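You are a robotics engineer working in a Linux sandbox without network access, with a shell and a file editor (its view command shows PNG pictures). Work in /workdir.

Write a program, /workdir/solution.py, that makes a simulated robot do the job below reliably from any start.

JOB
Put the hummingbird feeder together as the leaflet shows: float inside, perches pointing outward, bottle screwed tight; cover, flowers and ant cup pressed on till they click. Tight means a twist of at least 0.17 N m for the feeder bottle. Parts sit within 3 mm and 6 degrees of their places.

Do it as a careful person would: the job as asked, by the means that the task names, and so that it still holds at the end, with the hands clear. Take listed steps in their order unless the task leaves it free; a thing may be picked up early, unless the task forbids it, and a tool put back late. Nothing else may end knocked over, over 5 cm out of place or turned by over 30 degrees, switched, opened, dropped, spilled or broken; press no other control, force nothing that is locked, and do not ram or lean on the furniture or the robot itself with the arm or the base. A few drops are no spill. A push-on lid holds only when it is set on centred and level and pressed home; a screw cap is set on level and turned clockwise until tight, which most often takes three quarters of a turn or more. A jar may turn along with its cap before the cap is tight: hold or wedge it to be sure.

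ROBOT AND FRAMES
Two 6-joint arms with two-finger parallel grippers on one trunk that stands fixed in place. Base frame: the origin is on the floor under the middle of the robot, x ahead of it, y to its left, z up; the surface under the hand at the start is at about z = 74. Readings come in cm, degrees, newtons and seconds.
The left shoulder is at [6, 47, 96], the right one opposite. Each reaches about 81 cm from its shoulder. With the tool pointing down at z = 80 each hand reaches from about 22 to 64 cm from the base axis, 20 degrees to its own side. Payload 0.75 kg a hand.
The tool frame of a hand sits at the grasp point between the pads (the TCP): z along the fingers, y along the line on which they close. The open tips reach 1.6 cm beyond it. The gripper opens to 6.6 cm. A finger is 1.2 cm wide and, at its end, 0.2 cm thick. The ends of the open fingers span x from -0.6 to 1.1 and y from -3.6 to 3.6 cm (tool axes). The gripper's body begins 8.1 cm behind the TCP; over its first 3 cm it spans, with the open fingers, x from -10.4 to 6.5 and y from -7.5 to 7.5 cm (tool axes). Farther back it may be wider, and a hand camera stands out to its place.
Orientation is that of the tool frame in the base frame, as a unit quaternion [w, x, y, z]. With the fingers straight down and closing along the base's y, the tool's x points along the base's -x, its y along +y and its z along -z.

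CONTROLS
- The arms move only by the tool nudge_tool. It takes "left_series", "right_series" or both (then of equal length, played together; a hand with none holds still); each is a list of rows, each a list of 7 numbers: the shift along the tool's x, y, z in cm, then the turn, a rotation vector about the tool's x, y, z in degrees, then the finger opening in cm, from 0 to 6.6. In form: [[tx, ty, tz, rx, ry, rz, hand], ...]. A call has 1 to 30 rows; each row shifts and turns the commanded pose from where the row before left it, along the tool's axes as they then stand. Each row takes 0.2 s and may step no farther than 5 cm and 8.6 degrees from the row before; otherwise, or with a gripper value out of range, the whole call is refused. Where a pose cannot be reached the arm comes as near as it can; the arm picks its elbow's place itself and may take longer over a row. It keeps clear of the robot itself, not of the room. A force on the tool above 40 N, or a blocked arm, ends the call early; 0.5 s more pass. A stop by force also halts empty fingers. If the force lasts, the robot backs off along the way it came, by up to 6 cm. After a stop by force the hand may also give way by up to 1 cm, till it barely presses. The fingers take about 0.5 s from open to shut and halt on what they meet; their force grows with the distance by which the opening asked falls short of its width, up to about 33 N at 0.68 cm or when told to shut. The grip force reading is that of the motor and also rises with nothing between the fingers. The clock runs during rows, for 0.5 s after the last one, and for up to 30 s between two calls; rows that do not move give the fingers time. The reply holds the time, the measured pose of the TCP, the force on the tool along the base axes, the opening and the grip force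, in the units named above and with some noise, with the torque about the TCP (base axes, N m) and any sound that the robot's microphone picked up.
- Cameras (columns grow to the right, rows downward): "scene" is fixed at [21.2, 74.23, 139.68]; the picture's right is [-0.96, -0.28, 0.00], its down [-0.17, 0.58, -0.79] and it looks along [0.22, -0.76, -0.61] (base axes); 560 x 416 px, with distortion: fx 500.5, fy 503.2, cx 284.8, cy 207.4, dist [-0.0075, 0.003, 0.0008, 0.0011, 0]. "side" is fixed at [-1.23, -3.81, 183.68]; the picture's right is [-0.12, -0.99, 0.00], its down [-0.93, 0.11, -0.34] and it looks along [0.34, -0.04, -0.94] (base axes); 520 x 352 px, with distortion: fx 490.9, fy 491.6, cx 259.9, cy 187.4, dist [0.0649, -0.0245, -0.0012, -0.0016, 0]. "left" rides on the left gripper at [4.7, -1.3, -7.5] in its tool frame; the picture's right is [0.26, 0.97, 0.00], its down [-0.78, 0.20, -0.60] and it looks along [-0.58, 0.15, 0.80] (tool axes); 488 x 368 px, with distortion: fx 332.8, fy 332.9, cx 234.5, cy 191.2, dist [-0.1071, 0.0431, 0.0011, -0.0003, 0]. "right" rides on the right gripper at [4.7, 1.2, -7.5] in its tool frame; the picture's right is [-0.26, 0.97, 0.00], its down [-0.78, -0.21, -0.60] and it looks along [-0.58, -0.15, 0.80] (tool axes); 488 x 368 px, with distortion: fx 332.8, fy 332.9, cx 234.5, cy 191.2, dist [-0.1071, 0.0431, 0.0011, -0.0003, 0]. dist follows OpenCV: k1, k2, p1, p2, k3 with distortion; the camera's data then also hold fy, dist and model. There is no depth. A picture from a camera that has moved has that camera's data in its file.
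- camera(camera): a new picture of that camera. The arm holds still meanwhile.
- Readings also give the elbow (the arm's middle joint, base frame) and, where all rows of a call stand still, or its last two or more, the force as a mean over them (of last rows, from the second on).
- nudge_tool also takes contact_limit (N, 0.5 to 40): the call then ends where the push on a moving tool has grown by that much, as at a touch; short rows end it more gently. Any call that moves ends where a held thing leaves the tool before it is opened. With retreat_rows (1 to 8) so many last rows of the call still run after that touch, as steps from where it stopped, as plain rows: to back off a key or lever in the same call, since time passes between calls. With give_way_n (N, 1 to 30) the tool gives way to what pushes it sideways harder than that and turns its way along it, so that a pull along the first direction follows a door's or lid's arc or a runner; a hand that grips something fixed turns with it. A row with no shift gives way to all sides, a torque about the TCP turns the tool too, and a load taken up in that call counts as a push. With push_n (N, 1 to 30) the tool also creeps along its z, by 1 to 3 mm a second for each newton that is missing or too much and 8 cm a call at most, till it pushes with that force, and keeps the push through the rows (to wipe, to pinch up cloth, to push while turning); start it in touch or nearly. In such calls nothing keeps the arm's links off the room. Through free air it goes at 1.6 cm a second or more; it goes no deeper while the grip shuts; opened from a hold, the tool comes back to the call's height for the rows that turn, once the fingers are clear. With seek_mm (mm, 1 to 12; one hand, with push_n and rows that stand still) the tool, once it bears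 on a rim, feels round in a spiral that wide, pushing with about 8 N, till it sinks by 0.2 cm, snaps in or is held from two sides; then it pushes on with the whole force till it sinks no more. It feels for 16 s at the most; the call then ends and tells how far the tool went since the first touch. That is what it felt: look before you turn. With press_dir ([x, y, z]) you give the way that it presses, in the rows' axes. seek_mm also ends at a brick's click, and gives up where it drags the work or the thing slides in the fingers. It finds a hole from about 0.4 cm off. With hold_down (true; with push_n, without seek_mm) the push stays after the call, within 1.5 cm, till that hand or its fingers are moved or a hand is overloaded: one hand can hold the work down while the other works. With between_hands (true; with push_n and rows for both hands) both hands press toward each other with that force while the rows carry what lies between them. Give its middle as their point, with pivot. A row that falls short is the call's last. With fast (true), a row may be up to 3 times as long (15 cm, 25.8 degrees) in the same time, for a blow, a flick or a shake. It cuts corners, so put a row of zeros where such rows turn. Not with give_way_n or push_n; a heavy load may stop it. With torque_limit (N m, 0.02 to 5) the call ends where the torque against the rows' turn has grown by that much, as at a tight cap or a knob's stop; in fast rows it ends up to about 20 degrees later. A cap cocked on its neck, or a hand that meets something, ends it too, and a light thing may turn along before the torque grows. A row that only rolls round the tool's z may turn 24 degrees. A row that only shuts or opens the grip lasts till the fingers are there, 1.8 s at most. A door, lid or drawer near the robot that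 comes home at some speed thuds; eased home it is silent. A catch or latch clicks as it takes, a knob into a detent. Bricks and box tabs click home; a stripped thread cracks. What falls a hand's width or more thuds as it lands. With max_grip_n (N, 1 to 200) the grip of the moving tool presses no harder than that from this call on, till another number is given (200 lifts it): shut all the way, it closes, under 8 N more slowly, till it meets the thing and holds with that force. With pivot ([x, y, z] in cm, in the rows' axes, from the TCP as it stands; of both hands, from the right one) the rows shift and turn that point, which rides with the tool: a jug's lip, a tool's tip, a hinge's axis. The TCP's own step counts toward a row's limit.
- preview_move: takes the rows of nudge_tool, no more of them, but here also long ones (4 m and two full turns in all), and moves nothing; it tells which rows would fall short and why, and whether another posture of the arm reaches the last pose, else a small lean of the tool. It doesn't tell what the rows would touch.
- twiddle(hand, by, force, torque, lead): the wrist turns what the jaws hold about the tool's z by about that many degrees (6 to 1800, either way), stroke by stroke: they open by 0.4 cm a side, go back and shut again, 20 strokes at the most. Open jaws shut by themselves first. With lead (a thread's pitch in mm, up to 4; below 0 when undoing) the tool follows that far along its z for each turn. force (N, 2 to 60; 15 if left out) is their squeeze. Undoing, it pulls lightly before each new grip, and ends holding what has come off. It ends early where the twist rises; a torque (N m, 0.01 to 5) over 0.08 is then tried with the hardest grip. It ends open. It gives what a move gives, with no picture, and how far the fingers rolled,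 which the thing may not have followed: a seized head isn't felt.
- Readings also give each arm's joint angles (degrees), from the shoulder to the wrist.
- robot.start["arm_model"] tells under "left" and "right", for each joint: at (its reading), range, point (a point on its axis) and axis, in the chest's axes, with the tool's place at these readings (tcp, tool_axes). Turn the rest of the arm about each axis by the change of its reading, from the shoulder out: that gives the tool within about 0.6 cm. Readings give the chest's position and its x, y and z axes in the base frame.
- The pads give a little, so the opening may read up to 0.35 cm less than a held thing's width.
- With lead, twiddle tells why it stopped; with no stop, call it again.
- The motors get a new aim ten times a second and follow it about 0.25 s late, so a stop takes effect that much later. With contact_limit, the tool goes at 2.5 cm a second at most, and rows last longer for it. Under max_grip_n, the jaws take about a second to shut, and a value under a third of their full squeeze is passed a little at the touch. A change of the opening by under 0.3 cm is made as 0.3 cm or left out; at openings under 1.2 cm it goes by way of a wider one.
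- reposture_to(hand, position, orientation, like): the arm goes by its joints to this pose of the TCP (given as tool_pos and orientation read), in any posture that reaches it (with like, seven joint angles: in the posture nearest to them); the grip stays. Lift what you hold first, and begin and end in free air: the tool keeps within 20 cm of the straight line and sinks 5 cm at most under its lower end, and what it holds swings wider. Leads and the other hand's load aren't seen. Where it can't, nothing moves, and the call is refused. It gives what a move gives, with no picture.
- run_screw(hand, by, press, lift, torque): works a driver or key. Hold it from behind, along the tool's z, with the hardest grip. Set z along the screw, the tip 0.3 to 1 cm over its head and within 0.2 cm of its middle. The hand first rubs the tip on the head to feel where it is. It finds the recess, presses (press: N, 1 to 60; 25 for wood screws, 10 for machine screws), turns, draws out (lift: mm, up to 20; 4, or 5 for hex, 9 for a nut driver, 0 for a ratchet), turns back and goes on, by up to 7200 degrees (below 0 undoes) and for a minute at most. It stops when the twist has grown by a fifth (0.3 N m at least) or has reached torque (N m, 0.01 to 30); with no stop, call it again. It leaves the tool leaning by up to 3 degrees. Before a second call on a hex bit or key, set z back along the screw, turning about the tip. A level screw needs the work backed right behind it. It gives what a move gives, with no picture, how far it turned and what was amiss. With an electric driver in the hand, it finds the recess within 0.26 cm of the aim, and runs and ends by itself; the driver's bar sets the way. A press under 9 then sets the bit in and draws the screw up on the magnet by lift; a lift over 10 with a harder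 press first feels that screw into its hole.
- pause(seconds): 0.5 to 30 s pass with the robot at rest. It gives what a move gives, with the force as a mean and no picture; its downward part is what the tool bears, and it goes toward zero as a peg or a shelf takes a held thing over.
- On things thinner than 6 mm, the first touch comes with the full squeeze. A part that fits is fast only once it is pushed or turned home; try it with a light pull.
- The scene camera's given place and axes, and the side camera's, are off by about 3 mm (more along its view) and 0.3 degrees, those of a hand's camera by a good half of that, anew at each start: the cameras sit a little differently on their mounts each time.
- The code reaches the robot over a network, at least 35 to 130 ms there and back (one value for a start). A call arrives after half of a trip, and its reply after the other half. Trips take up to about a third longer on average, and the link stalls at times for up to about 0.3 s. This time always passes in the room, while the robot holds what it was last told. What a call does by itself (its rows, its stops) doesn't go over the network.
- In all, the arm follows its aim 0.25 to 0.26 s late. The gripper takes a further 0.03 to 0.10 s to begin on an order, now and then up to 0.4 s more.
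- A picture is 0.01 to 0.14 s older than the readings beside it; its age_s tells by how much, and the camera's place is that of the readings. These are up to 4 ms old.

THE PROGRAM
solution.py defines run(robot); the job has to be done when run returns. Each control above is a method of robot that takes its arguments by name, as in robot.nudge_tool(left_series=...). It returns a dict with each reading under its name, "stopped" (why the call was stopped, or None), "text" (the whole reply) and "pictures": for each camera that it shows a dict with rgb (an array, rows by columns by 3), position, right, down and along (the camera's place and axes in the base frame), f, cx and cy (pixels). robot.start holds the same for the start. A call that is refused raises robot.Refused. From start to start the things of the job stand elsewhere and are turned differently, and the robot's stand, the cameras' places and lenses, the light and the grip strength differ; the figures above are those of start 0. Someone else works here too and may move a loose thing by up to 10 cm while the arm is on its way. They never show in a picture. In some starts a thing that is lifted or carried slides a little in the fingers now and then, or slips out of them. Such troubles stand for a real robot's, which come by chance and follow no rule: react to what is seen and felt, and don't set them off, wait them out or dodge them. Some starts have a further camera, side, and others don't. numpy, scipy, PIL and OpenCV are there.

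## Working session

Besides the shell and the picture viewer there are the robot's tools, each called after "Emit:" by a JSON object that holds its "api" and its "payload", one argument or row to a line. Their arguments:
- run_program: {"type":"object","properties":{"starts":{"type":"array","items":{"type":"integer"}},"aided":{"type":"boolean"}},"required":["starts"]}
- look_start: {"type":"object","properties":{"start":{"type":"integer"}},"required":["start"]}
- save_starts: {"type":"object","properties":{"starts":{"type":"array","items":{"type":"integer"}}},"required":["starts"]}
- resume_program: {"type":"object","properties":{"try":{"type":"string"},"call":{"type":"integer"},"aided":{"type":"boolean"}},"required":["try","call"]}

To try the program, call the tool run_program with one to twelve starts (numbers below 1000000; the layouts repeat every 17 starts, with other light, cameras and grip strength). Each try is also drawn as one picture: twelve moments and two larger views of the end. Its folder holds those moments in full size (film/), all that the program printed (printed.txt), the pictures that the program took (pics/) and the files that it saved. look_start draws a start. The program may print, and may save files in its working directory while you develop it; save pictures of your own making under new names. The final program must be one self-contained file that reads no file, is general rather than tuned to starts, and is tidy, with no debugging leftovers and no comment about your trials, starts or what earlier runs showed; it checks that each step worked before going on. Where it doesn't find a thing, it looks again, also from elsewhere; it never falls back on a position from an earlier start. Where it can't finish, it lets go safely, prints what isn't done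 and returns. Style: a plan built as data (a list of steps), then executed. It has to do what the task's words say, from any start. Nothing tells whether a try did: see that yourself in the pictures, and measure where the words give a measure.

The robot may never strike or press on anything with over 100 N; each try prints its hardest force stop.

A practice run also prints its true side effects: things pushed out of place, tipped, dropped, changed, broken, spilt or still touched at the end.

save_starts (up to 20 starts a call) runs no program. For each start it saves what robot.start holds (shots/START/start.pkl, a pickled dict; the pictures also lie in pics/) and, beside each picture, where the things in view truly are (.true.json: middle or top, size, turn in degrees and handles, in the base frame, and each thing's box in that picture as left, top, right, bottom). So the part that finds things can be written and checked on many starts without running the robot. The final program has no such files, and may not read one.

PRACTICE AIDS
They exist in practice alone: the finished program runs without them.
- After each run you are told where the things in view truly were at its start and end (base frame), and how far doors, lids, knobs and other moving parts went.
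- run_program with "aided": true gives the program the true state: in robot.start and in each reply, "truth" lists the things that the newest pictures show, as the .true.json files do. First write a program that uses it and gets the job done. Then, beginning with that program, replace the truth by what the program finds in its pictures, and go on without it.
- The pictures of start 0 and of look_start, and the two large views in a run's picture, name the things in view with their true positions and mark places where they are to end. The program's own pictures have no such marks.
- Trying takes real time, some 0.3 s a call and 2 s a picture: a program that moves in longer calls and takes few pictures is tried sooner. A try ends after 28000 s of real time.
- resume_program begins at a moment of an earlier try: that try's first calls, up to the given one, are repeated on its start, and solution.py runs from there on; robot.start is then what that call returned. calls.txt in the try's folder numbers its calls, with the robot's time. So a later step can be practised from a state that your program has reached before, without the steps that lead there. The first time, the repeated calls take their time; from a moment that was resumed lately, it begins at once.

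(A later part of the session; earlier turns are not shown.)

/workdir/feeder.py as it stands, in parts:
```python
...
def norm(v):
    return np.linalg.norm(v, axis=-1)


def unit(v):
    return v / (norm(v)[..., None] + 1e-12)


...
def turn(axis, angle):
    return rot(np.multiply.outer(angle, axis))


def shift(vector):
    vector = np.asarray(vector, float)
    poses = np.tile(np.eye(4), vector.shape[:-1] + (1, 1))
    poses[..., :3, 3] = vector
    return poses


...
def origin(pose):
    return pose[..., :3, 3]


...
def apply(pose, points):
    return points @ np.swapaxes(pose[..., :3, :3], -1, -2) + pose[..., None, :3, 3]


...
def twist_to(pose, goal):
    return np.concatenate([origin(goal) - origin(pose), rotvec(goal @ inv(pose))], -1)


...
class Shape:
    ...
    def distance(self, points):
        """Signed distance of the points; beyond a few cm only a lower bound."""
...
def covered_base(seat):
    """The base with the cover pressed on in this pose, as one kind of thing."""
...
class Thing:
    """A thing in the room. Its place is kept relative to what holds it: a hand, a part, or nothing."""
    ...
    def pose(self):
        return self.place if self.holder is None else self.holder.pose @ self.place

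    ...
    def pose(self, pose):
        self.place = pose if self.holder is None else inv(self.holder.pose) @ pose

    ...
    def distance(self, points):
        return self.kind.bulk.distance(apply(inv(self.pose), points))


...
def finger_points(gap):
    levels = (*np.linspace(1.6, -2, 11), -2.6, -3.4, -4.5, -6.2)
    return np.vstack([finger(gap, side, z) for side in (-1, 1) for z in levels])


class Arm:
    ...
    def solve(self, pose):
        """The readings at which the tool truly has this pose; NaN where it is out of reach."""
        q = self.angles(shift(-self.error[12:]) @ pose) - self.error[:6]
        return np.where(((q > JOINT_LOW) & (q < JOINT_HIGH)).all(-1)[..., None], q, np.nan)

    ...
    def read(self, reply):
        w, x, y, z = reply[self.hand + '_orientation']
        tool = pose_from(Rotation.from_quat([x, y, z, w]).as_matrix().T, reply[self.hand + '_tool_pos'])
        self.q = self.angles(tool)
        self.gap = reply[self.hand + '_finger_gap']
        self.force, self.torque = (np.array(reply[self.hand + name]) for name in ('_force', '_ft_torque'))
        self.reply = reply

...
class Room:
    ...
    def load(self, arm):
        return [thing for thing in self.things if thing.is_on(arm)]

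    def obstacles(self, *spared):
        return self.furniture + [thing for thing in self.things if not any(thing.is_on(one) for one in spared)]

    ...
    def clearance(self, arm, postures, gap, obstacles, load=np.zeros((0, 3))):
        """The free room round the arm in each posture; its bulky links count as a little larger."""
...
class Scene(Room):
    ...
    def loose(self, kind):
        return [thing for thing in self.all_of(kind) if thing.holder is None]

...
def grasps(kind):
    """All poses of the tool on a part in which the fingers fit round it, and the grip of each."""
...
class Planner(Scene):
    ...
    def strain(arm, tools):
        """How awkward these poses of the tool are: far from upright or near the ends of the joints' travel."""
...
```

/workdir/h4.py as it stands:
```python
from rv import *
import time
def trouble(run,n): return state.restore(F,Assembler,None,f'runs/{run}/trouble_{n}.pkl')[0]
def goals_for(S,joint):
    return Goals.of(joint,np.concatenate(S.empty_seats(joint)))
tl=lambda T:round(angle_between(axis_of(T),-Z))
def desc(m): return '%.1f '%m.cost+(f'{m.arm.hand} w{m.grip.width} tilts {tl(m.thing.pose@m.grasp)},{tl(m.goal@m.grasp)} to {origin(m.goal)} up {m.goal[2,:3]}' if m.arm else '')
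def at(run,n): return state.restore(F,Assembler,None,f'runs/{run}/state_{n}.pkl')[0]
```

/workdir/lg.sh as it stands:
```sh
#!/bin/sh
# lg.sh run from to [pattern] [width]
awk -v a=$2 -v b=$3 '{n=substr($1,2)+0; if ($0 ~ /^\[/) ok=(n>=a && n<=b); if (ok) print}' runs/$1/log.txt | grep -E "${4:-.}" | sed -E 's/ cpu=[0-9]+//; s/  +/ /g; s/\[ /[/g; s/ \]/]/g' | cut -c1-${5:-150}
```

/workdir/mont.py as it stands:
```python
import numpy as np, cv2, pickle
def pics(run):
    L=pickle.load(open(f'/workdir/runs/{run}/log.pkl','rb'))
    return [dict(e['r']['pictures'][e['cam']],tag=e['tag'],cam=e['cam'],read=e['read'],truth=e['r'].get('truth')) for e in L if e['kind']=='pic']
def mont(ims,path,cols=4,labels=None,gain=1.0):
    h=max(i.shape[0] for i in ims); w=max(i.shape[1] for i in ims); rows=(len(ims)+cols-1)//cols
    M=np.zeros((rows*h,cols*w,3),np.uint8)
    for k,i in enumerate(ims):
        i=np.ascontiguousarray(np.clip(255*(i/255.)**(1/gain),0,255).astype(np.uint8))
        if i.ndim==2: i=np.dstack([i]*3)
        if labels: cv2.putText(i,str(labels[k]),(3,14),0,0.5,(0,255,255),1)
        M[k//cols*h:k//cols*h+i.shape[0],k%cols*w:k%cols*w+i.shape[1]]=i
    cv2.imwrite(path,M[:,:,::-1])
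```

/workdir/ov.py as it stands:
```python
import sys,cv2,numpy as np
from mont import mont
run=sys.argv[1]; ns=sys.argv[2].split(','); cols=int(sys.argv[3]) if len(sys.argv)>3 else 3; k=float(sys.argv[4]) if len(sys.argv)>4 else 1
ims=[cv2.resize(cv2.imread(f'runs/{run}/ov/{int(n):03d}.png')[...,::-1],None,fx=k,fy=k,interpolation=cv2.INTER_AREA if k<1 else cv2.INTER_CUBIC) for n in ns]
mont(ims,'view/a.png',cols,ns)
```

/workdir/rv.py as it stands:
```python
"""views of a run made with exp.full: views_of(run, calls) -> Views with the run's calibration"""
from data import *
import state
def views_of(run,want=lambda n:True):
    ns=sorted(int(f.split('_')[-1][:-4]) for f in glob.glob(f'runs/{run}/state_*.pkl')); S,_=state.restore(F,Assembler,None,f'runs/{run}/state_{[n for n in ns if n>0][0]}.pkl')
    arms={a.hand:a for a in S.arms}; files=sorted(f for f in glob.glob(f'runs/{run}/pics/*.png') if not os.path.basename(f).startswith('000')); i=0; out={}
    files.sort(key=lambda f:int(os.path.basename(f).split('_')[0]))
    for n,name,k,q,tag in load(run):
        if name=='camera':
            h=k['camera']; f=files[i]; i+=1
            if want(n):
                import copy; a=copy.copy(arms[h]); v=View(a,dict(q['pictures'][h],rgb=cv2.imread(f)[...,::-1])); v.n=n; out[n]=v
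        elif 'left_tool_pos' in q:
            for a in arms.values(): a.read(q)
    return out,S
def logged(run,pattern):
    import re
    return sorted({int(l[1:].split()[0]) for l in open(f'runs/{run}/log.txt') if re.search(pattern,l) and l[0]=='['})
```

```bash
cd /workdir && cat > c1.py <<'E'
from h4 import *
S=trouble('033_start45',480)
p=S.loose(PERCH)[0]
poses,grips=grasps(PERCH)
arm=S.arms[1]
tools=p.pose@poses
st=S.strain(arm,tools)
others=[o for o in S.obstacles(arm) if o is not p]
for i in np.flatnonzero(np.isfinite(st)):
    g=grips[i]; T=tools[i]; out=[]
    for way in (T,T@shift(-2*Z),T@shift(-HOVER*Z),shift(3*Z)@T):
        q=arm.solve(way[None])
        if np.isnan(q).any(): out.append('unreach'); continue
        c=[(S.clearance(arm,q,g.gap,[o])[0],o.kind.name) for o in others]
        c.sort(); out.append('%s %.1f'%(c[0][1],c[0][0]))
    print(i,PERCH.grips.index(g),'tilt',tl(T),'z',T[:2,2],'x',T[:2,0],'%.1f'%st[i],out)
E
python c1.py | cut -c1-170
```

```text
62 0 tilt 13 z [ 0.2  -0.08] x [ 0.91 -0.36] 2.2 ['bottle -1.7', 'bottle -1.1', 'bottle 0.7', 'bottle -0.4']
64 0 tilt 18 z [ 0.28 -0.11] x [ 0.89 -0.35] 1.3 ['bottle -1.9', 'bottle -1.8', 'bottle -0.2', 'bottle -1.3']
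65 0 tilt 18 z [ 0.28 -0.11] x [-0.89  0.35] 1.5 ['leaflet -1.1', 'leaflet -1.2', 'ledge -0.7', 'leaflet -1.1']
66 0 tilt 23 z [ 0.36 -0.14] x [ 0.86 -0.34] 1.2 ['bottle -2.3', 'bottle -2.2', 'bottle -1.5', 'bottle -1.7']
67 0 tilt 23 z [ 0.36 -0.14] x [-0.86  0.34] 1.3 ['leaflet -1.6', 'leaflet -0.4', 'ledge 1.0', 'leaflet -0.4']
68 0 tilt 28 z [ 0.43 -0.17] x [ 0.82 -0.33] 1.3 ['bottle -2.4', 'bottle -2.4', 'bottle -1.8', 'bottle -2.1']
69 0 tilt 28 z [ 0.43 -0.17] x [-0.82  0.33] 1.3 ['leaflet -1.2', 'bottle 0.1', 'bottle 0.3', 'leaflet 0.3']
70 0 tilt 33 z [ 0.5 -0.2] x [ 0.78 -0.31] 1.6 ['bottle -2.2', 'bottle -2.4', 'bottle -2.4', 'bottle -2.2']
71 0 tilt 33 z [ 0.5 -0.2] x [-0.78  0.31] 1.6 ['leaflet -0.6', 'bottle -0.6', 'bottle -0.6', 'bottle 0.4']
72 0 tilt 38 z [ 0.57 -0.23] x [ 0.74 -0.29] 2.0 ['bottle -2.1', 'bottle -2.2', 'bottle -2.1', 'bottle -2.2']
73 0 tilt 38 z [ 0.57 -0.23] x [-0.74  0.29] 2.0 ['bottle -0.4', 'bottle -1.1', 'bottle -1.9', 'bottle -0.0']
74 0 tilt 43 z [ 0.63 -0.25] x [ 0.68 -0.27] 2.5 ['bottle -2.3', 'bottle -2.2', 'bottle -2.3', 'bottle -2.3']
75 0 tilt 43 z [ 0.63 -0.25] x [-0.68  0.27] 2.5 ['bottle -1.2', 'bottle -1.6', 'bottle -2.2', 'bottle -0.4']
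76 0 tilt 48 z [ 0.69 -0.28] x [ 0.63 -0.25] 3.1 ['bottle -2.1', 'bottle -2.4', 'bottle -2.4', 'bottle -2.3']
77 0 tilt 48 z [ 0.69 -0.28] x [-0.63  0.25] 3.1 ['bottle -1.8', 'bottle -2.0', 'bottle -2.2', 'bottle -0.6']
78 0 tilt 53 z [ 0.74 -0.3 ] x [ 0.56 -0.22] 3.9 ['table -2.5', 'bottle -2.4', 'bottle -2.2', 'bottle -2.4']
79 0 tilt 53 z [ 0.74 -0.3 ] x [-0.56  0.22] 3.8 ['bottle -2.2', 'bottle -2.2', 'bottle -2.5', 'bottle -1.6']
80 0 tilt 58 z [ 0.78 -0.31] x [ 0.5 -0.2] 4.8 ['table -4.0', 'table -3.0', 'bottle -2.5', 'bottle -2.4']
81 0 tilt 58 z [ 0.78 -0.31] x [-0.5  0.2] 4.7 ['bottle -2.5', 'bottle -1.7', 'bottle -2.5', 'bottle -2.4']
166 1 tilt 18 z [ 0.28 -0.11] x [ 0.89 -0.35] 1.2 ['bottle -2.0', 'bottle -1.9', 'bottle -0.2', 'bottle -1.4']
167 1 tilt 18 z [ 0.28 -0.11] x [-0.89  0.35] 1.4 ['leaflet -1.2', 'leaflet -0.9', 'ledge -0.6', 'leaflet -0.8']
168 1 tilt 28 z [ 0.43 -0.17] x [ 0.82 -0.33] 1.2 ['bottle -2.3', 'bottle -2.4', 'bottle -1.5', 'bottle -2.1']
169 1 tilt 28 z [ 0.43 -0.17] x [-0.82  0.33] 1.2 ['leaflet -0.9', 'bottle -0.1', 'bottle 0.1', 'leaflet 0.6']
170 1 tilt 38 z [ 0.57 -0.23] x [ 0.74 -0.29] 1.9 ['bottle -2.2', 'bottle -2.1', 'bottle -2.1', 'bottle -2.3']
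171 1 tilt 38 z [ 0.57 -0.23] x [-0.74  0.29] 1.9 ['bottle -0.4', 'bottle -1.4', 'bottle -1.6', 'bottle -0.2']
172 1 tilt 48 z [ 0.69 -0.28] x [ 0.63 -0.25] 3.1 ['bottle -2.3', 'bottle -2.4', 'bottle -2.2', 'bottle -2.4']
173 1 tilt 48 z [ 0.69 -0.28] x [-0.63  0.25] 3.0 ['bottle -2.0', 'bottle -2.2', 'bottle -2.3', 'bottle -0.9']
174 1 tilt 58 z [ 0.78 -0.31] x [ 0.5 -0.2] 4.7 ['table -3.8', 'table -2.7', 'bottle -2.3', 'bottle -2.3']
175 1 tilt 58 z [ 0.78 -0.31] x [-0.5  0.2] 4.6 ['bottle -2.4', 'bottle -1.9', 'bottle -2.4', 'bottle -2.4']
284 3 tilt 23 z [ 0.36 -0.14] x [ 0.86 -0.34] 0.9 ['bottle -2.3', 'bottle -2.0', 'bottle -1.4', 'bottle -2.3']
285 3 tilt 23 z [ 0.36 -0.14] x [-0.86  0.34] 1.0 ['leaflet -0.9', 'bottle -0.8', 'bottle -0.6', 'bottle 0.1']
286 3 tilt 38 z [ 0.57 -0.23] x [ 0.74 -0.29] 1.9 ['bottle -2.3', 'bottle -2.2', 'bottle -2.0', 'bottle -2.2']
287 3 tilt 38 z [ 0.57 -0.23] x [-0.74  0.29] 1.9 ['bottle -2.0', 'bottle -2.4', 'bottle -2.3', 'bottle -1.6']
288 3 tilt 53 z [ 0.74 -0.3 ] x [ 0.56 -0.22] 3.9 ['table -3.3', 'bottle -2.4', 'bottle -2.3', 'bottle -2.3']
289 3 tilt 53 z [ 0.74 -0.3 ] x [-0.56  0.22] 3.8 ['bottle -1.8', 'bottle -2.3', 'bottle -2.0', 'bottle -2.3']
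424 3 tilt 61 z [0.07 0.87] x [-0.89 -0.17] 6.2 ['table -1.7', 'table -0.7', 'table 0.7', 'table 1.3']
435 3 tilt 57 z [0.39 0.74] x [-0.87  0.1 ] 4.2 ['table -0.6', 'table 0.5', 'ant cup 1.5', 'table 2.4']
436 3 tilt 57 z [0.39 0.74] x [ 0.87 -0.1 ] 4.2 ['table -1.9', 'ant cup -0.9', 'ant cup -0.7', 'ant cup -0.4']
437 3 tilt 49 z [0.16 0.74] x [-0.94 -0.09] 3.3 ['table -0.4', 'table 0.9', 'ledge 0.6', 'ledge 0.4']
447 3 tilt 56 z [0.66 0.5 ] x [-0.74  0.29] 5.4 ['table -0.8', 'bottle 0.2', 'bottle 0.4', 'bottle 0.5']
448 3 tilt 56 z [0.66 0.5 ] x [ 0.74 -0.29] 5.4 ['table -2.7', 'bottle -1.6', 'bottle -1.5', 'bottle -1.2']
449 3 tilt 46 z [0.45 0.55] x [-0.88  0.15] 3.5 ['table -0.4', 'table 1.0', 'bottle 2.9', 'bottle 1.9']
450 3 tilt 46 z [0.45 0.55] x [ 0.88 -0.15] 3.6 ['table -0.4', 'ant cup 0.8', 'bottle 1.8', 'bottle 0.4']
451 3 tilt 38 z [0.21 0.58] x [-0.97  0.01] 1.8 ['table -0.3', 'ledge 0.8', 'ledge 0.6', 'ledge -0.4']
460 3 tilt 60 z [0.84 0.18] x [ 0.54 -0.35] 4.9 ['table -5.1', 'table -4.1', 'table -2.6', 'bottle -2.8']
463 3 tilt 35 z [0.46 0.33] x [-0.89  0.21] 3.4 ['table -0.3', 'bottle -0.0', 'bottle 0.0', 'bottle 0.2']
465 3 tilt 26 z [0.22 0.38] x [-0.98  0.12] 0.8 ['table -0.2', 'ledge 0.0', 'ledge 0.3', 'ledge -0.7']
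473 3 tilt 54 z [ 0.81 -0.06] x [-0.54  0.29] 3.8 ['bottle -2.8', 'bottle -2.4', 'bottle -2.0', 'bottle -2.1']
474 3 tilt 54 z [ 0.81 -0.06] x [ 0.54 -0.29] 3.8 ['table -4.0', 'bottle -3.2', 'bottle -3.0', 'bottle -1.6']
475 3 tilt 40 z [0.64 0.02] x [-0.74  0.29] 2.2 ['bottle -1.6', 'bottle -2.7', 'bottle -2.5', 'bottle -1.6']
476 3 tilt 40 z [0.64 0.02] x [ 0.74 -0.29] 2.2 ['block -1.3', 'bottle -1.3', 'bottle -1.4', 'bottle -1.5']
477 3 tilt 26 z [0.43 0.1 ] x [-0.88  0.28] 0.9 ['table -0.1', 'bottle -0.6', 'bottle -0.4', 'bottle 0.2']
478 3 tilt 26 z [0.43 0.1 ] x [ 0.88 -0.28] 0.9 ['bottle -1.2', 'bottle -1.7', 'bottle -1.4', 'bottle -1.0']
479 3 tilt 14 z [0.19 0.16] x [-0.96  0.24] 0.4 ['leaflet -1.0', 'ledge -0.3', 'ledge -0.5', 'ledge -1.4']
```

```bash
cd /workdir && for r in runs/*_start11 runs/*_start28 runs/*_start45; do echo $r; grep -h "found" $r/log.txt 2>/dev/null | cut -c1-420; done; cat dry.py; python - <<'E'
import json
for s in (11,):
    t=json.load(open(f'/workdir/shots/{s}/pics/000_side.true.json')) if __import__('os').path.exists(f'/workdir/shots/{s}/pics/000_side.true.json') else json.load(open(f'/workdir/shots/{s}/pics/000_scene.true.json'))
    print(str(t)[:1500])
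E
```

```text
runs/006_start11
runs/017_start11
runs/020_start11
[70 t=120 cpu=9] found [('bas', 39.0, 2.0), ('cov', 32.0, 44.0), ('bot', 46.0, -15.0), ('ant', 45.0, -28.0), ('flo', 26.0, 24.0), ('flo', 24.0, 3.0), ('flo', 57.0, 42.0), ('flo', 37.0, 19.0), ('per', 60.0, -18.0), ('per', 35.0, -40.0), ('per', 38.0, -24.0), ('per', 53.0, -27.0), ('flo', 36.0, 27.0), ('blo', 48.0, 29.0), ('blo', 46.0, -15.0), ('blo', 33.0, -23.0)]
runs/*_start28
runs/033_start45
[70 t=116 cpu=8] found [('bas', 39.0, 2.0), ('cov', 32.0, 44.0), ('bot', 46.0, -15.0), ('ant', 45.0, -27.0), ('flo', 24.0, 3.0), ('flo', 26.0, 24.0), ('flo', 57.0, 42.0), ('flo', 37.0, 19.0), ('per', 35.0, -40.0), ('per', 53.0, -27.0), ('per', 60.0, -18.0), ('per', 38.0, -24.0), ('flo', 36.0, 27.0), ('blo', 48.0, 29.0), ('blo', 45.0, -15.0), ('blo', 33.0, -23.0)]
"""dry.py run... : plans the whole job offline from the state after the survey (no physics); 'mix' = random new layouts"""
import os; os.environ['OMP_NUM_THREADS']=os.environ['OPENBLAS_NUM_THREADS']='1'
from h4 import *
def first_state(r):
    f=sorted(glob.glob(f'runs/{r}/state_*.pkl'),key=lambda s:int(s.split('_')[-1][:-4]))[1]
    return state.restore(F,Assembler,None,f)[0]
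def teleport(S,arm,pose):
    q=arm.solve(pose)
    if np.isnan(q).any(): raise Trouble('unreachable')
    S.route(arm,q); arm.q=q
def carry(S,m,lift):
    arm,t=m.arm,m.thing
    for a in S.arms:
        if a is not arm: a.gap=OPEN; teleport(S,a,shift([30,55*a.side,102])@DOWN)
    arm.gap=m.grip.gap; teleport(S,arm,t.pose@m.grasp@shift(-HOVER*Z)); arm.q=arm.solve(t.pose@m.grasp); t.give_to(arm); arm.gap=m.grip.width
    arm.q=arm.solve(shift(3*Z)@arm.pose); teleport(S,arm,shift(lift*Z)@m.goal@m.grasp); arm.q=arm.solve(m.goal@m.grasp); t.give_to(None); arm.q=arm.solve(arm.pose@shift(-HOVER*Z))
def dry(S):
    out=[]
    def mount(j,n):
        for _ in range(8):
            if len(S.mounted(j.kind))>=n: return
            g=goals_for(S,j); m=S.next_move(S.loose(j.kind),g); t=m.thing
            if t is None: raise Trouble('no move for '+j.kind.name)
            out.append('%s%s%d/%d%s'%(j.kind.name[:3],m.arm.hand[0].upper(),tl(t.pose@m.grasp),tl(m.goal@m.grasp),'' if m.rest is None else '>'))
            carry(S,m,3 if m.rest is not None else g.lift)
            if m.rest is None: t.give_to(S.feeder)
            else: t.pose=m.rest
        raise Trouble('endless')
    try:
        for step in PLAN[1:]:
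            a=step.action
            if a is Assembler.mount: mount(step.arguments[0],(step.arguments+(1,))[1])
            elif a is Assembler.close_base:
                mount(COVER_ON_BASE,1); S.things=[t for t in S.things if t.holder is not S.feeder]; S.cover_seat=COVER_ON_BASE.seats[0]; S.feeder.kind=covered_base(S.cover_seat)
            elif a is Assembler.bring_within_reach:
                j,later,gain=(step.arguments+((),6)[len(step.arguments)-1:]); m=S.better_site(j,later)
                if m.cost<=-gain: out.append('[%.0f %s %d/%d ->%.0f,%.0f]'%(m.cost,m.arm.hand[0].upper(),tl(m.thing.pose@m.grasp),tl(m.goal@m.grasp),*m.goal[:2,3])); carry(S,m,3)
            elif a is Assembler.tighten_bottle:
                arm=min(S.arms,key=lambda arm:distance_from(arm,S.feeder.centre)); out.append('screw%.0f'%distance_from(arm,S.feeder.centre))
                for h in (OVER_BOTTLE,LOW_ON_BOTTLE):
                    q=arm.solve(S.feeder.pose@shift(h*Z)@about_z(72)@DOWN); q=q[np.isfinite(q[:,0])]
                    if len(q)<55: raise Trouble('screw unreachable')
                    c=S.clearance(arm,q,OPEN,S.obstacles(S.feeder)).min()
                    if c<.5: out.append('TIGHT%.1f'%c)
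                S.mounted(BOTTLE)[0].place=shift(-.75*Z)@BOTTLE_IN_NECK.seats[0]
    except Trouble as e: out.append('!!! %s (%s)'%(e,step.name))
    return ' '.join(out)
if __name__=='__main__':
    for r in sys.argv[1:]:
        S=first_state(r); t0=time.time(); c=S.feeder.centre
        print(r,'base %.0f,%.0f'%(c[0],c[1]),dry(S),'%.0fs'%(time.time()-t0),flush=True)
{'time_s': 0.0, 'things': [{'name': 'feeder base', 'centre': [39.2, 1.9, 75.3], 'size': [16.8, 16.8, 2.6], 'yaw': -136.0, 'tilt': 0, 'foot_top_z': [74.0, 76.6], 'box': [226, 190, 275, 240]}, {'name': 'feeder float', 'centre': [36.4, 26.9, 74.9], 'size': [4.2, 4.0, 1.8], 'yaw': -102.0, 'tilt': 0, 'foot_top_z': [74.0, 75.8], 'box': [320, 184, 334, 195]}, {'name': 'feeder perch', 'centre': [38.1, -23.6, 75.3], 'size': [4.2, 3.0, 3.1], 'yaw': 166.0, 'tilt': 10, 'foot_top_z': [73.4, 77.2]}, {'name': 'feeder perch', 'centre': [60.3, -17.8, 74.5], 'size': [4.2, 3.0, 3.1], 'yaw': 157.0, 'tilt': 38, 'foot_top_z': [72.0, 77.1], 'box': [196, 291, 207, 309]}, {'name': 'feeder perch', 'centre': [36.0, -40.1, 74.5], 'size': [4.2, 3.0, 3.1], 'yaw': -83.0, 'tilt': 38, 'foot_top_z': [72.0, 77.1], 'box': [102, 231, 119, 242]}, {'name': 'feeder perch', 'centre': [53.8, -27.1, 74.5], 'size': [4.2, 3.0, 3.1], 'yaw': -89.0, 'tilt': 38, 'foot_top_z': [72.0, 77.1], 'box': [156, 282, 172, 292]}, {'name': 'feeder cover', 'centre': [32.6, 43.5, 75.5], 'size': [12.4, 12.4, 3.0], 'yaw': -149.0, 'tilt': 0, 'foot_top_z': [74.0, 77.0], 'box': [361, 145, 397, 185]}, {'name': 'feeder flower', 'centre': [26.3, 23.4, 75.2], 'size': [2.4, 2.5, 2.5], 'yaw': 151.0, 'tilt': 0, 'foot_top_z': [74.0, 76.5], 'box': [306, 155, 313, 162]}, {'name': 'feeder flower', 'centre': [57.3, 41.4, 75.2], 'size': [2.4, 2.5, 2.5], 'yaw': -146.0, 'tilt': 0, 'foot_top_z':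 [74.0, 76.5], 'box': [390, 241, 399, 250]}, {'name': 'feeder fl
```

```bash
cd /workdir && grep -n "PRINT" runs/033_start40/log.txt runs/033_start47/log.txt runs/033_start52/log.txt | cut -c1-150; ./lg.sh 033_start40 0 900 "SINK" 420 | awk '$4>0.3 || $4<-0.6' | head -20
```

```text
runs/033_start40/log.txt:22:[110 t=172 cpu=11] PRINT   the left arm was stopped: stopped in row 4 (left hand): the held thing left the tool; the comma
runs/033_start40/log.txt:121:[387 t=473 cpu=35] PRINT   the perch does not go home
runs/033_start47/log.txt:108:[424 t=535 cpu=35] PRINT   the perch does not go home
runs/033_start52/log.txt:140:[409 t=588 cpu=51] PRINT   the right arm cannot reach that far
[139 t=202] SINK 0.52 snapped 0 0.13,0.24,0.93/-2,1,0 0.15,0.30,0.86/-1,2,-1 0.20,0.22,0.72/-2,5,0 0.20,0.22,0.72/-1,0,0 0.28,0.08,0.66/1,0,0 0.25,0.14,0.52/1,-2,5 0.25,0.14,0.52/0,0,5 0.20,0.19,0.52/0,-1,-1
[355 t=441] SINK 0.59 snapped 0 0.00,-0.06,2.12/-1,0,0 -0.04,-0.13,1.89/-2,-2,0 -0.02,-0.15,1.61/-2,-2,1 -0.16,-0.10,1.31/-1,-2,1 -0.14,-0.11,1.10/-1,-2,1 -0.15,-0.10,0.69/0,2,0 -0.07,-0.08,0.62/-3,-5,7 -0.01,-0.02,0.59/-2,-1,14 -0.00,-0.02,0.59/1,1,10 -0.00,-0.02,0.59/0,1,10 -0.02,-0.05,0.61/-1,-2,2
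[371 t=456] SINK 0.56 snapped 0 -0.01,-0.12,1.78/0,-1,1 -0.05,-0.16,1.54/0,-1,2 -0.04,-0.12,1.50/-1,-1,4 -0.16,-0.16,1.03/-1,-2,2 -0.18,-0.21,0.66/-1,-1,3 -0.11,-0.17,0.62/-2,-3,8 -0.04,-0.10,0.57/-1,0,13 -0.05,-0.10,0.56/-2,-2,12 -0.04,-0.10,0.57/-0,1,7
[386 t=471] SINK 0.57 snapped 0 -0.19,-0.13,1.59/-3,-3,1 -0.15,-0.08,1.25/-1,-2,1 -0.18,-0.08,0.90/-1,-2,1 -0.12,-0.04,0.59/-2,-2,4 -0.12,-0.02,0.58/-2,-3,8 -0.09,0.01,0.58/-3,-2,7 -0.08,0.01,0.57/-2,-3,13 -0.09,-0.00,0.58/-1,0,6
[455 t=543] SINK 1.54 snapped 0 -0.30,-0.13,1.68/-2,-3,0 -0.35,-0.13,1.55/-3,-3,1 -0.33,-0.08,1.54/-0,-2,7 -0.33,-0.08,1.54/2,3,6
[466 t=553] SINK 1.55 snapped 0 -0.09,0.00,1.70/-1,-2,0 -0.07,0.01,1.56/-3,-3,4 -0.05,0.02,1.55/-1,-2,6 -0.05,0.04,1.55/-2,-3,9 -0.05,0.06,1.55/-1,-1,5
[476 t=561] SINK 1.54 snapped 0 -0.14,-0.20,1.54/2,3,8 -0.15,-0.19,1.54/2,2,7 -0.15,-0.19,1.54/0,0,6 -0.15,-0.19,1.54/2,3,4
[485 t=570] SINK 1.55 snapped 0 0.15,0.25,1.95/0,1,0 0.17,0.19,1.89/-1,-0,1 0.17,0.18,1.89/0,1,1 -0.01,-0.07,1.58/-1,-2,0 0.04,0.05,1.55/-3,-6,8 0.10,0.16,1.56/-2,-3,3
[494 t=577] SINK 1.52 snapped 0 0.13,0.06,1.74/-1,-1,1 0.12,0.01,1.60/-1,-1,0 0.11,-0.01,1.55/-1,-1,9 0.06,-0.08,1.52/-1,-2,4 0.07,-0.07,1.51/-0,-1,1
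[503 t=585] SINK 1.57 snapped 0 0.02,0.14,1.98/-1,-1,0 -0.06,-0.02,1.82/1,1,1 -0.08,-0.03,1.57/1,2,5 -0.07,-0.01,1.57/0,-0,6 -0.06,-0.01,1.57/0,-0,4
[514 t=595] SINK 1.55 snapped 0 0.06,0.05,1.74/-2,-1,1 0.07,0.06,1.55/-1,-2,5 0.07,0.06,1.55/0,-1,8 0.07,0.06,1.55/-2,-2,9 0.07,0.07,1.55/-2,-2,5
[526 t=605] SINK 1.55 snapped 0 0.14,0.09,1.91/-2,-0,1 0.06,0.11,1.78/0,1,0 0.03,0.16,1.70/-0,0,1 -0.03,0.14,1.55/-2,-3,2 -0.03,0.14,1.55/-2,-3,4 -0.02,0.15,1.55/-3,-4,5 -0.05,0.12,1.57/-2,-3,0
[542 t=618] SINK 1.54 snapped 0 0.24,0.39,1.54/2,1,8 0.24,0.40,1.54/1,1,12 0.24,0.40,1.54/2,2,9 0.24,0.40,1.53/0,2,7
[604 t=683] SINK 1.48 snapped 0 -0.12,0.02,1.73/-0,-1,2 -0.03,0.05,1.65/0,-1,1 -0.04,0.03,1.47/-3,-4,1 -0.03,0.05,1.48/-2,-3,3 -0.03,0.05,1.48/-1,-2,2
[615 t=693] SINK 1.46 snapped 0 -0.07,0.04,1.69/-2,-2,1 -0.15,-0.02,1.58/-1,-2,2 -0.01,0.12,1.50/0,-1,0 0.04,0.15,1.46/0,1,4 0.04,0.16,1.46/-1,-2,5 0.05,0.17,1.47/1,0,1
[625 t=702] SINK 1.48 snapped 0 0.04,0.09,1.60/1,2,1 0.01,0.04,1.48/0,-0,4 0.02,0.06,1.48/-1,-2,4 0.04,0.08,1.48/-2,-3,3 0.05,0.09,1.49/-3,-4,3
```

```bash
cd /workdir && ./lg.sh 033_start40 320 440 "STEP|MOVE|PRINT|locate|measure|sits|grip" 170; ./lg.sh 033_start47 360 425 "STEP|MOVE|PRINT|SINK|locate|measure|sits|grip" 250
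```

```text
[325 t=409] locate feeder True [0.14 0.14 0.04 -0.18 -0.01 0.33] score 0.91 share 0.86 pts 132 ERR [0.9 -0.1 0.1] tilt 0/0
[325 t=409] sits perch True [0. 0. 0. -0. 0. -0.] share 0.87 pts 110 ERR [0.8 -0.1 0.1] tilt 0/0
[325 t=409] STEP 10 set perch 2 in, pointing outward
[325 t=409] MOVE next_move 3.3 perch right w 1.3 tilts 13 25 from [27.36 -18.87 74.56] up [-0.61 -0. 0.79] to [41.96 -7.81 76.7] 
[327 t=412] locate perch True [0.02 0.01 -0.02 0. -0.36 0.73] score 0.85 share 0.83 pts 128 ERR [0.7 -0.2 0.] tilt 38/38
[330 t=414] locate perch True [0.01 -0.05 -0.03 -1.11 0.13 -1.05] score 0.86 share 0.83 pts 259 ERR [0.7 -0.2 0.] tilt 38/38
[332 t=416] grip right 1.28 [0.6 0.2 0.1] 33.0
[334 t=418] measure_held perch 0.99/171 [-0.02 -0.04 0.08 0.08 0.58 -0.02] ERR [0.6 -0.2 -0.] tilt 38/38
[336 t=423] measure_held perch 0.92/158 [-0.01 -0.05 -0.04 0.51 0.37 -0.17] ERR [0.8 -0.2 0.2] tilt 3/4
[336 t=423] locate feeder True [0.03 -0.04 -0.06 0.31 0.04 0.18] score 0.90 share 0.87 pts 130 ERR [0.9 -0.2 0.1] tilt 0/0
[339 t=426] measure_held perch 0.98/165 [0.02 -0.07 -0.08 0.94 0.85 0.37] ERR [0.7 -0.2 0.1] tilt 1/1
[339 t=426] locate feeder False [0. 0. -0.06 -0.16 -0.03 0.] score 0.93 share 0.91 pts 10 ERR [0.9 -0.1 0.] tilt 0/0
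[358 t=444] measure_held perch 0.98/167 [0.01 0.03 0.01 0.48 -0.52 -0.49] ERR [0.8 -0.1 0.1] tilt 4/2
[358 t=444] locate feeder True [-0.1 -0.16 0.08 0.13 0.1 -1.37] score 0.96 share 0.97 pts 173 ERR [0.8 -0.1 0.1] tilt 0/0
[361 t=447] measure_held perch 0.98/168 [-0. -0.02 -0.03 0.45 0.05 -0.1] ERR [0.8 -0.2 0.] tilt 1/2
[361 t=447] locate feeder False [0. 0. -0.08 -0.13 -0.1 0.] score 0.96 share 0.94 pts 15 ERR [0.8 -0.1 0.] tilt 0/0
[374 t=460] measure_held perch 0.96/165 [0.03 0.06 0.04 0.17 -0.44 -0.03] ERR [0.9 -0.3 0.1] tilt 10/10
[374 t=460] locate feeder True [-0. -0.17 0.09 0.06 0.05 -0.39] score 0.89 share 0.87 pts 165 ERR [0.9 -0.2 0.1] tilt 0/0
[377 t=463] measure_held perch 0.99/170 [-0.02 -0.04 -0.04 0.43 0.21 0.07] ERR [0.8 -0.1 0.1] tilt 1/2
[377 t=463] locate feeder False [0. 0. -0.09 -0.06 -0.05 0.] score 0.95 share 0.93 pts 14 ERR [0.9 -0.2 0.] tilt 0/0
[387 t=473] PRINT the perch does not go home
[388 t=473] grip right 1.28 [0.7 0.5 -1.3] 32.9
[391 t=479] measure_held perch 0.98/170 [-0.01 -0.02 0.01 -0.23 -0.11 -0.12] ERR [0.6 -0.4 0.1] tilt 38/36
[399 t=486] locate perch True [-0.25 -0.19 -0.06 0.01 -0.37 -0.41] score 0.85 share 0.84 pts 103 ERR [0.5 -0.4 0.] tilt 38/38
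[401 t=488] locate perch True [-0. -0.01 -0.01 -0.07 0.4 0.51] score 0.83 share 0.80 pts 196 ERR [0.5 -0.4 0.] tilt 38/38
[401 t=488] MOVE next_move 2.0 perch right w 1.3 tilts 28 10 from [47.56 -33.98 74.49] up [-0.61 0. 0.79] to [41.74 -8.33 76.57] 
[403 t=492] locate perch True [0.06 0.03 -0.05 0.25 0.06 0.05] score 0.91 share 0.92 pts 147 ERR [0.5 -0.3 -0.] tilt 38/38
[406 t=494] locate perch True [-0.01 -0.06 0.09 -0.29 -0.63 -0.46] score 0.89 share 0.87 pts 267 ERR [0.5 -0.4 0.] tilt 38/38
[408 t=496] grip right 1.28 [-1.1 -0.3 1.2] 32.6
[410 t=497] measure_held perch 0.99/171 [0.27 0.14 0.13 -0.24 -0.25 0.51] ERR [0.6 -0.4 -0.] tilt 38/38
[412 t=501] measure_held perch 0.99/169 [0.01 -0.02 -0.06 0.19 -0.12 -0.09] ERR [0.8 -0.2 -0.] tilt 2/2
[412 t=501] locate feeder True [-0.17 -0.18 0.06 0.05 0.02 -1.23] score 0.90 share 0.87 pts 135 ERR [0.8 -0.2 0.1] tilt 0/0
[415 t=504] measure_held perch 0.96/164 [-0. -0.02 -0.01 -0.26 -0.36 -0.09] ERR [0.8 -0.2 0.] tilt 1/0
[415 t=504] locate feeder False [0. 0. -0.06 -0.05 -0.02 0.] score 0.98 share 0.96 pts 27 ERR [0.8 -0.2 0.] tilt 0/0
[432 t=518] locate feeder True [0.12 0.06 0.02 0.24 0.16 -1.14] score 0.90 share 0.82 pts 119 ERR [0.9 -0.1 0.] tilt 0/0
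[432 t=518] sits perch True [0. 0. 0. -0. -0. -0.] share 0.89 pts 114 ERR [0.7 -0.3 -0.] tilt 0/0
[432 t=518] STEP 11 set perch 3 in, pointing outward
[432 t=518] MOVE next_move 7.5 perch right w 1.3 tilts 18 20 from [26.07 -40.73 74.56] up [-0.61 0. 0.79] to [30.88 -8.14 76.58] 
[434 t=522] locate perch True [0.11 0.04 -0.02 0.28 -0.39 0.43] score 0.93 share 0.94 pts 150 ERR [0.5 -0.2 0.] tilt 38/38
[437 t=524] locate perch True [-0.01 0. 0.03 0.02 -0.2 0.04] score 0.93 share 0.93 pts 279 ERR [0.5 -0.2 0.1] tilt 38/38
[439 t=527] grip right 1.28 [-0.9 -1.3 0.4] 33.0
[363 t=476] SINK 1.44 snapped 0 -0.07,-0.09,1.72/0,1,1 -0.04,-0.14,1.66/-1,-0,0 -0.04,-0.12,1.55/-1,-1,0 -0.01,-0.04,1.53/0,0,1 0.07,-0.04,1.46/0,0,2 0.09,-0.01,1.44/2,0,4 -0.03,-0.18,1.23/-0,-1,1
[374 t=487] SINK 1.53 snapped 0 0.13,0.07,2.05/-2,-4,1 -0.00,-0.04,1.90/-2,-3,1 -0.01,-0.08,1.79/-1,-2,1 -0.04,-0.08,1.63/-1,-4,1 0.01,0.03,1.57/-0,-0,1 0.02,0.09,1.53/-0,1,2 0.04,0.13,1.53/-0,-3,4 0.04,0.12,1.53/-1,-1,3
[384 t=496] SINK 1.50 snapped 0 0.02,0.07,1.85/0,1,-0 0.00,0.06,1.82/0,-0,1 -0.03,-0.06,1.51/-1,-3,3 0.01,-0.00,1.50/-2,-2,5 0.01,-0.00,1.50/1,1,4
[404 t=515] SINK 0.57 snapped 0 -0.03,0.16,2.10/-0,0,0 -0.00,0.13,2.05/1,-1,-0 -0.02,0.05,1.97/-0,1,1 -0.04,0.14,1.81/-0,-0,1 -0.10,-0.07,1.50/-1,-3,-0 -0.18,-0.10,1.16/-1,-3,0 -0.03,0.22,1.13/0,0,1 -0.07,0.14,0.92/0,1,0 -0.06,0.03,0.65/-0,-3,3 0.01,
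[407 t=518] measure_held perch 0.99/138 [0.01 0.02 0.06 0.31 -0.09 -0.29] ERR [-0.4 0.2 0.] tilt 3/3
[407 t=518] locate feeder True [0. -0.09 0.01 -0.06 0.02 -0.56] score 0.89 share 0.85 pts 140 ERR [-0.4 0.2 0.] tilt 0/0
[410 t=521] measure_held perch 0.94/133 [-0.02 0.05 0.04 0.05 -0.33 0.05] ERR [-0.4 0.2 0.] tilt 0/1
[410 t=521] locate feeder False [0. 0. -0.01 0.06 -0.02 0.] score 0.99 share 1.00 pts 14 ERR [-0.4 0.2 0.] tilt 0/0
[423 t=534] SINK 0.55 snapped 0 0.06,0.05,1.95/-0,0,1 0.00,-0.08,1.61/-2,-3,2 0.03,-0.04,1.61/-2,-4,4 0.01,0.01,1.18/0,1,1 0.08,0.01,0.81/0,0,1 0.07,-0.05,0.58/-2,-2,6 0.09,-0.02,0.57/-3,-6,8 0.10,-0.01,0.56/-2,-5,13 0.11,-0.02,0.55/-1,-2,12 0.09,-0.
[424 t=535] PRINT the perch does not go home
[425 t=536] grip right 1.28 [0.5 1.6 -0.9] 32.8
```

```bash
cd /workdir && cat > c1.py <<'E'
from h4 import *
for run,n in (('033_start40',387),('033_start47',424)):
    S=trouble(run,n); m=S.move; arm=m.arm; th=m.thing
    seats=PERCH_IN_LUG.seats
    seat=min(seats,key=lambda s:norm(origin(S.feeder.pose@s)-origin(m.goal)))
    print(run,'grasp planned',twist_to(np.eye(4),m.grasp),'actual',twist_to(np.eye(4),inv(th.place)))
    for h in (0.57,0):
        T=S.feeder.pose@seat@shift(h*Z)@inv(th.place)
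        L=inv(S.feeder.pose@seat)@T
        print(' h',h,'tool in seat frame',origin(L),'z',L[:3,2],'x',L[:3,0])
        pts=finger_points(1.3)
        for o in S.things:
            if o is th: continue
            d=o.distance(apply(T,pts)); b=o.distance(apply(T,HAND_BODY)).min()
            if min(d.min(),b)<1: print('   ',o.kind.name,'%.2f'%d.min(),pts[d.argmin()],'body %.1f'%b)
E
python c1.py; python ov.py 033_start40 339,358 2
```

```text
033_start40 grasp planned [ -0.7   -0.     0.83 175.73   0.    38.96] actual [ -0.72  -0.02   0.88 173.43   1.19  41.45]
 h 0.57 tool in seat frame [-0.72 -0.02  1.45] z [ 0.45 -0.03 -0.89] x [0.89 0.02 0.45]
    feeder 0.46 [-0.43 -1.32  0.52] body 3.7
    flower 0.42 [-0.65 -0.77 -1.28] body 5.0
 h 0 tool in seat frame [-0.72 -0.02  0.88] z [ 0.45 -0.03 -0.89] x [0.89 0.02 0.45]
    feeder 0.06 [-0.3 -0.9  1.6] body 3.2
    flower 0.25 [-0.74 -0.8  -2.  ] body 5.2
033_start47 grasp planned [ -0.62  -0.     0.89 177.27   0.    31.26] actual [ -0.83   0.     0.64 176.69   0.31  31.17]
 h 0.57 tool in seat frame [-0.83  0.    1.21] z [ 0.34 -0.01 -0.94] x [0.94 0.01 0.34]
    feeder 0.25 [-0.43 -0.69  0.52] body 4.6
    flower 0.30 [-0.65 -0.77 -1.28] body 5.1
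 h 0 tool in seat frame [-0.83  0.    0.64] z [ 0.34 -0.01 -0.94] x [0.94 0.01 0.34]
    feeder -0.20 [-0.3  -0.65  1.6 ] body 4.1
    flower 0.17 [-0.7   0.78 -1.64] body 5.0
```

View /workdir/view/a.png

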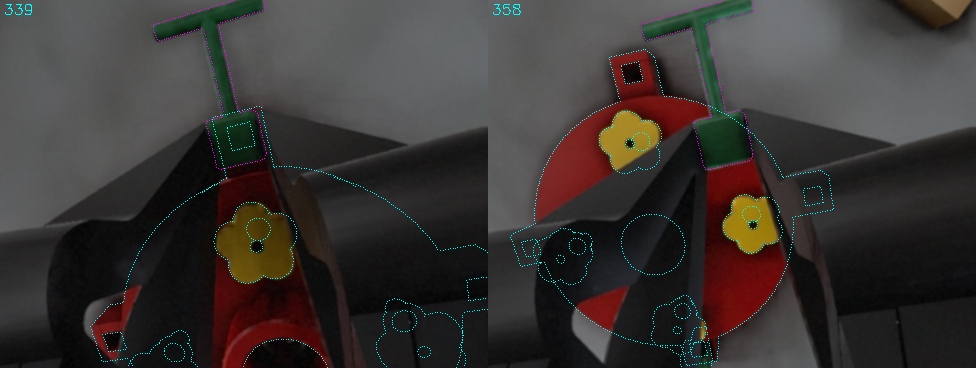

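```bash
cd /workdir && cat > c1.py <<'E'
from h4 import *
import re
rows=[]
for run in sorted(glob.glob('runs/03[03]_start*')+glob.glob('runs/021_start*')):
    run=run[5:]
    L=open(f'runs/{run}/log.txt').read().splitlines()
    calls={c[0]:c for c in load(run)}
    kind=None; base=None; tr={}
    for n in sorted(calls):
        for t in calls[n][3].get('truth') or []:
            if t['name']=='feeder base': base=np.array(t['centre'])
        tr[n]=base
    for l in L:
        m=re.match(r'\[(\d+) .*?\] MOVE next_move \S+ (\w+) (\w+) w',l)
        if m: kind,hand=m.group(2),m.group(3)
        m=re.match(r'\[(\d+) .*?\] SINK (\S+)',l)
        if m and kind=='perch' and float(m.group(2))<1.1:
            n=int(m.group(1)); r=calls[n][3]; w,x,y,z=r[hand+'_orientation']; R=Rotation.from_quat([x,y,z,w]).as_matrix()
            out=unit((np.array(r[hand+'_tool_pos'])-tr[n])*[1,1,0])
            rows.append((np.degrees(np.arcsin(R[:,2]@out)),np.sign(R[:,0]@out),float(m.group(2)),run,n))
rows.sort()
for s in (1,-1):
    print('x',s,' '.join('%.0f:%.2f'%(r[0],r[2]) for r in rows if r[1]==s))
E
python c1.py
```

```text
x 1 -7:0.14 -2:0.25 2:-0.02 5:0.08 5:-0.05 6:0.07 8:0.15 9:0.03 9:0.03 9:-0.15 10:-0.01 10:-0.02 10:0.16 11:0.03 11:-0.04 11:0.20 11:0.05 11:0.04 11:0.10 11:0.06 11:0.27 11:0.12 11:-0.00 11:0.01 12:0.03 12:0.10 12:0.20 12:0.01 12:-0.16 12:-0.08 12:-0.03 12:-0.06 12:0.18 12:0.15 12:0.08 13:0.06 13:-0.00 13:-0.04 13:0.03 13:-0.02 13:-0.02 13:0.03 13:0.06 13:0.15 13:0.03 13:0.03 13:-0.05 14:-0.02 14:0.07 14:0.06 14:0.06 14:0.11 14:0.08 15:0.05 15:-0.11 15:0.01 15:-0.01 15:0.15 15:-0.13 15:0.05 15:0.06 15:0.11 16:0.04 16:0.15 16:0.16 16:0.06 16:0.10 17:-0.06 17:-0.02 17:0.12 17:0.07 18:0.15 18:0.05 18:0.09 18:0.09 18:-0.06 18:0.09 19:0.05 19:0.03 20:0.35 20:0.13 20:0.01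 20:0.05 20:0.09 21:-0.04 21:0.09 22:0.55 22:0.52 24:0.57 24:0.24 25:0.51 26:0.59 27:0.68 28:0.31 29:0.56 29:0.59 30:0.57
x -1 -1:-0.08 -0:-0.13 7:0.06 7:-0.01 9:-0.04 9:-0.03 9:0.09 9:0.15 9:-0.00 9:0.03 10:0.02 11:-0.04 11:0.06 11:-0.05 12:0.31 12:-0.02 12:-0.03 12:-0.09 12:-0.13 13:-0.02 14:0.18 15:0.26 15:0.18 17:0.10
```

```bash
cd /workdir && cat > c1.py <<'E'
from h4 import *
poses,grips=grasps(PERCH)
seat=PERCH_IN_LUG.seats[0]
for i,(g,p) in enumerate(zip(grips,poses)):
    if not g.firm: continue
    T=seat@p
    lean=np.degrees(np.arctan2(T[0,2],-T[2,2]))
    if not -40<lean<40: continue
    out=[]
    for yaw in (0,18,36):
        fl=Thing(FLOWER,COVER_ON_BASE.seats[0]@FLOWER_IN_COVER.seats[0]@turn(Z,yaw))
        out.append([round(float(fl.distance(apply(T,finger_points(gap))).min()),2) for gap in (1.3,2.6)])
    fd=Thing(covered_base(COVER_ON_BASE.seats[0]),np.eye(4))
    print('lean %.0f x %+.0f'%(lean,T[0,0]),out,[round(float(fd.distance(apply(T,finger_points(gap))).min()),2) for gap in (1.3,2.6)])
E
python c1.py | sort -k4,4 -k2,2n
```

```text
lean -35 x +1 [[1.75, 2.0], [1.73, 1.96], [1.76, 1.96]] [-0.02, 0.41]
lean -30 x +1 [[1.77, 1.98], [1.75, 1.93], [1.77, 1.94]] [-0.0, 0.41]
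lean -25 x +1 [[1.69, 1.94], [1.67, 1.87], [1.73, 1.88]] [0.02, 0.41]
lean -20 x +1 [[1.61, 1.85], [1.57, 1.78], [1.64, 1.79]] [0.05, 0.41]
lean -15 x +1 [[1.54, 1.78], [1.52, 1.69], [1.56, 1.7]] [0.09, 0.41]
lean -10 x +1 [[1.46, 1.72], [1.42, 1.64], [1.48, 1.63]] [0.13, 0.41]
lean -5 x +1 [[1.33, 1.66], [1.29, 1.55], [1.34, 1.53]] [0.17, 0.41]
lean 0 x +1 [[1.14, 1.49], [1.09, 1.4], [1.14, 1.36]] [0.22, 0.45]
lean 5 x +1 [[0.96, 1.33], [0.9, 1.22], [0.94, 1.18]] [0.17, 0.41]
lean 10 x +1 [[0.78, 1.14], [0.72, 1.0], [0.75, 0.97]] [0.13, 0.41]
lean 15 x +1 [[0.59, 0.94], [0.51, 0.82], [0.51, 0.8]] [0.09, 0.36]
lean 20 x +1 [[0.42, 0.76], [0.3, 0.67], [0.27, 0.68]] [0.05, 0.31]
lean 25 x +1 [[0.32, 0.54], [0.15, 0.5], [0.11, 0.54]] [0.03, 0.27]
lean 30 x +1 [[0.06, 0.36], [0.03, 0.35], [-0.03, 0.46]] [0.0, 0.16]
lean 35 x +1 [[-0.16, 0.27], [-0.16, 0.3], [-0.16, 0.43]] [-0.01, 0.05]
lean -35 x -1 [[1.75, 1.92], [1.72, 1.87], [1.75, 1.88]] [-0.01, 0.41]
lean -30 x -1 [[1.69, 1.9], [1.66, 1.84], [1.72, 1.85]] [0.0, 0.41]
lean -25 x -1 [[1.59, 1.84], [1.56, 1.76], [1.62, 1.77]] [0.03, 0.41]
lean -20 x -1 [[1.5, 1.76], [1.46, 1.67], [1.52, 1.67]] [0.05, 0.41]
lean -15 x -1 [[1.43, 1.69], [1.4, 1.6], [1.45, 1.58]] [0.09, 0.41]
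lean -10 x -1 [[1.31, 1.63], [1.26, 1.53], [1.31, 1.51]] [0.13, 0.41]
lean -5 x -1 [[1.11, 1.49], [1.06, 1.37], [1.1, 1.33]] [0.17, 0.41]
lean 0 x -1 [[0.91, 1.34], [0.86, 1.21], [0.9, 1.17]] [0.22, 0.45]
lean 5 x -1 [[0.74, 1.12], [0.67, 1.03], [0.7, 1.0]] [0.17, 0.41]
lean 10 x -1 [[0.61, 0.89], [0.49, 0.8], [0.51, 0.79]] [0.13, 0.36]
lean 15 x -1 [[0.41, 0.71], [0.32, 0.63], [0.29, 0.65]] [0.09, 0.26]
lean 20 x -1 [[0.29, 0.56], [0.11, 0.51], [0.06, 0.54]] [0.05, 0.21]
lean 25 x -1 [[0.13, 0.31], [-0.04, 0.33], [-0.09, 0.44]] [0.02, 0.17]
lean 30 x -1 [[-0.09, 0.24], [-0.09, 0.27], [-0.09, 0.43]] [-0.0, 0.09]
lean 35 x -1 [[-0.02, 0.18], [-0.02, 0.18], [-0.02, 0.22]] [-0.04, -0.04]
```

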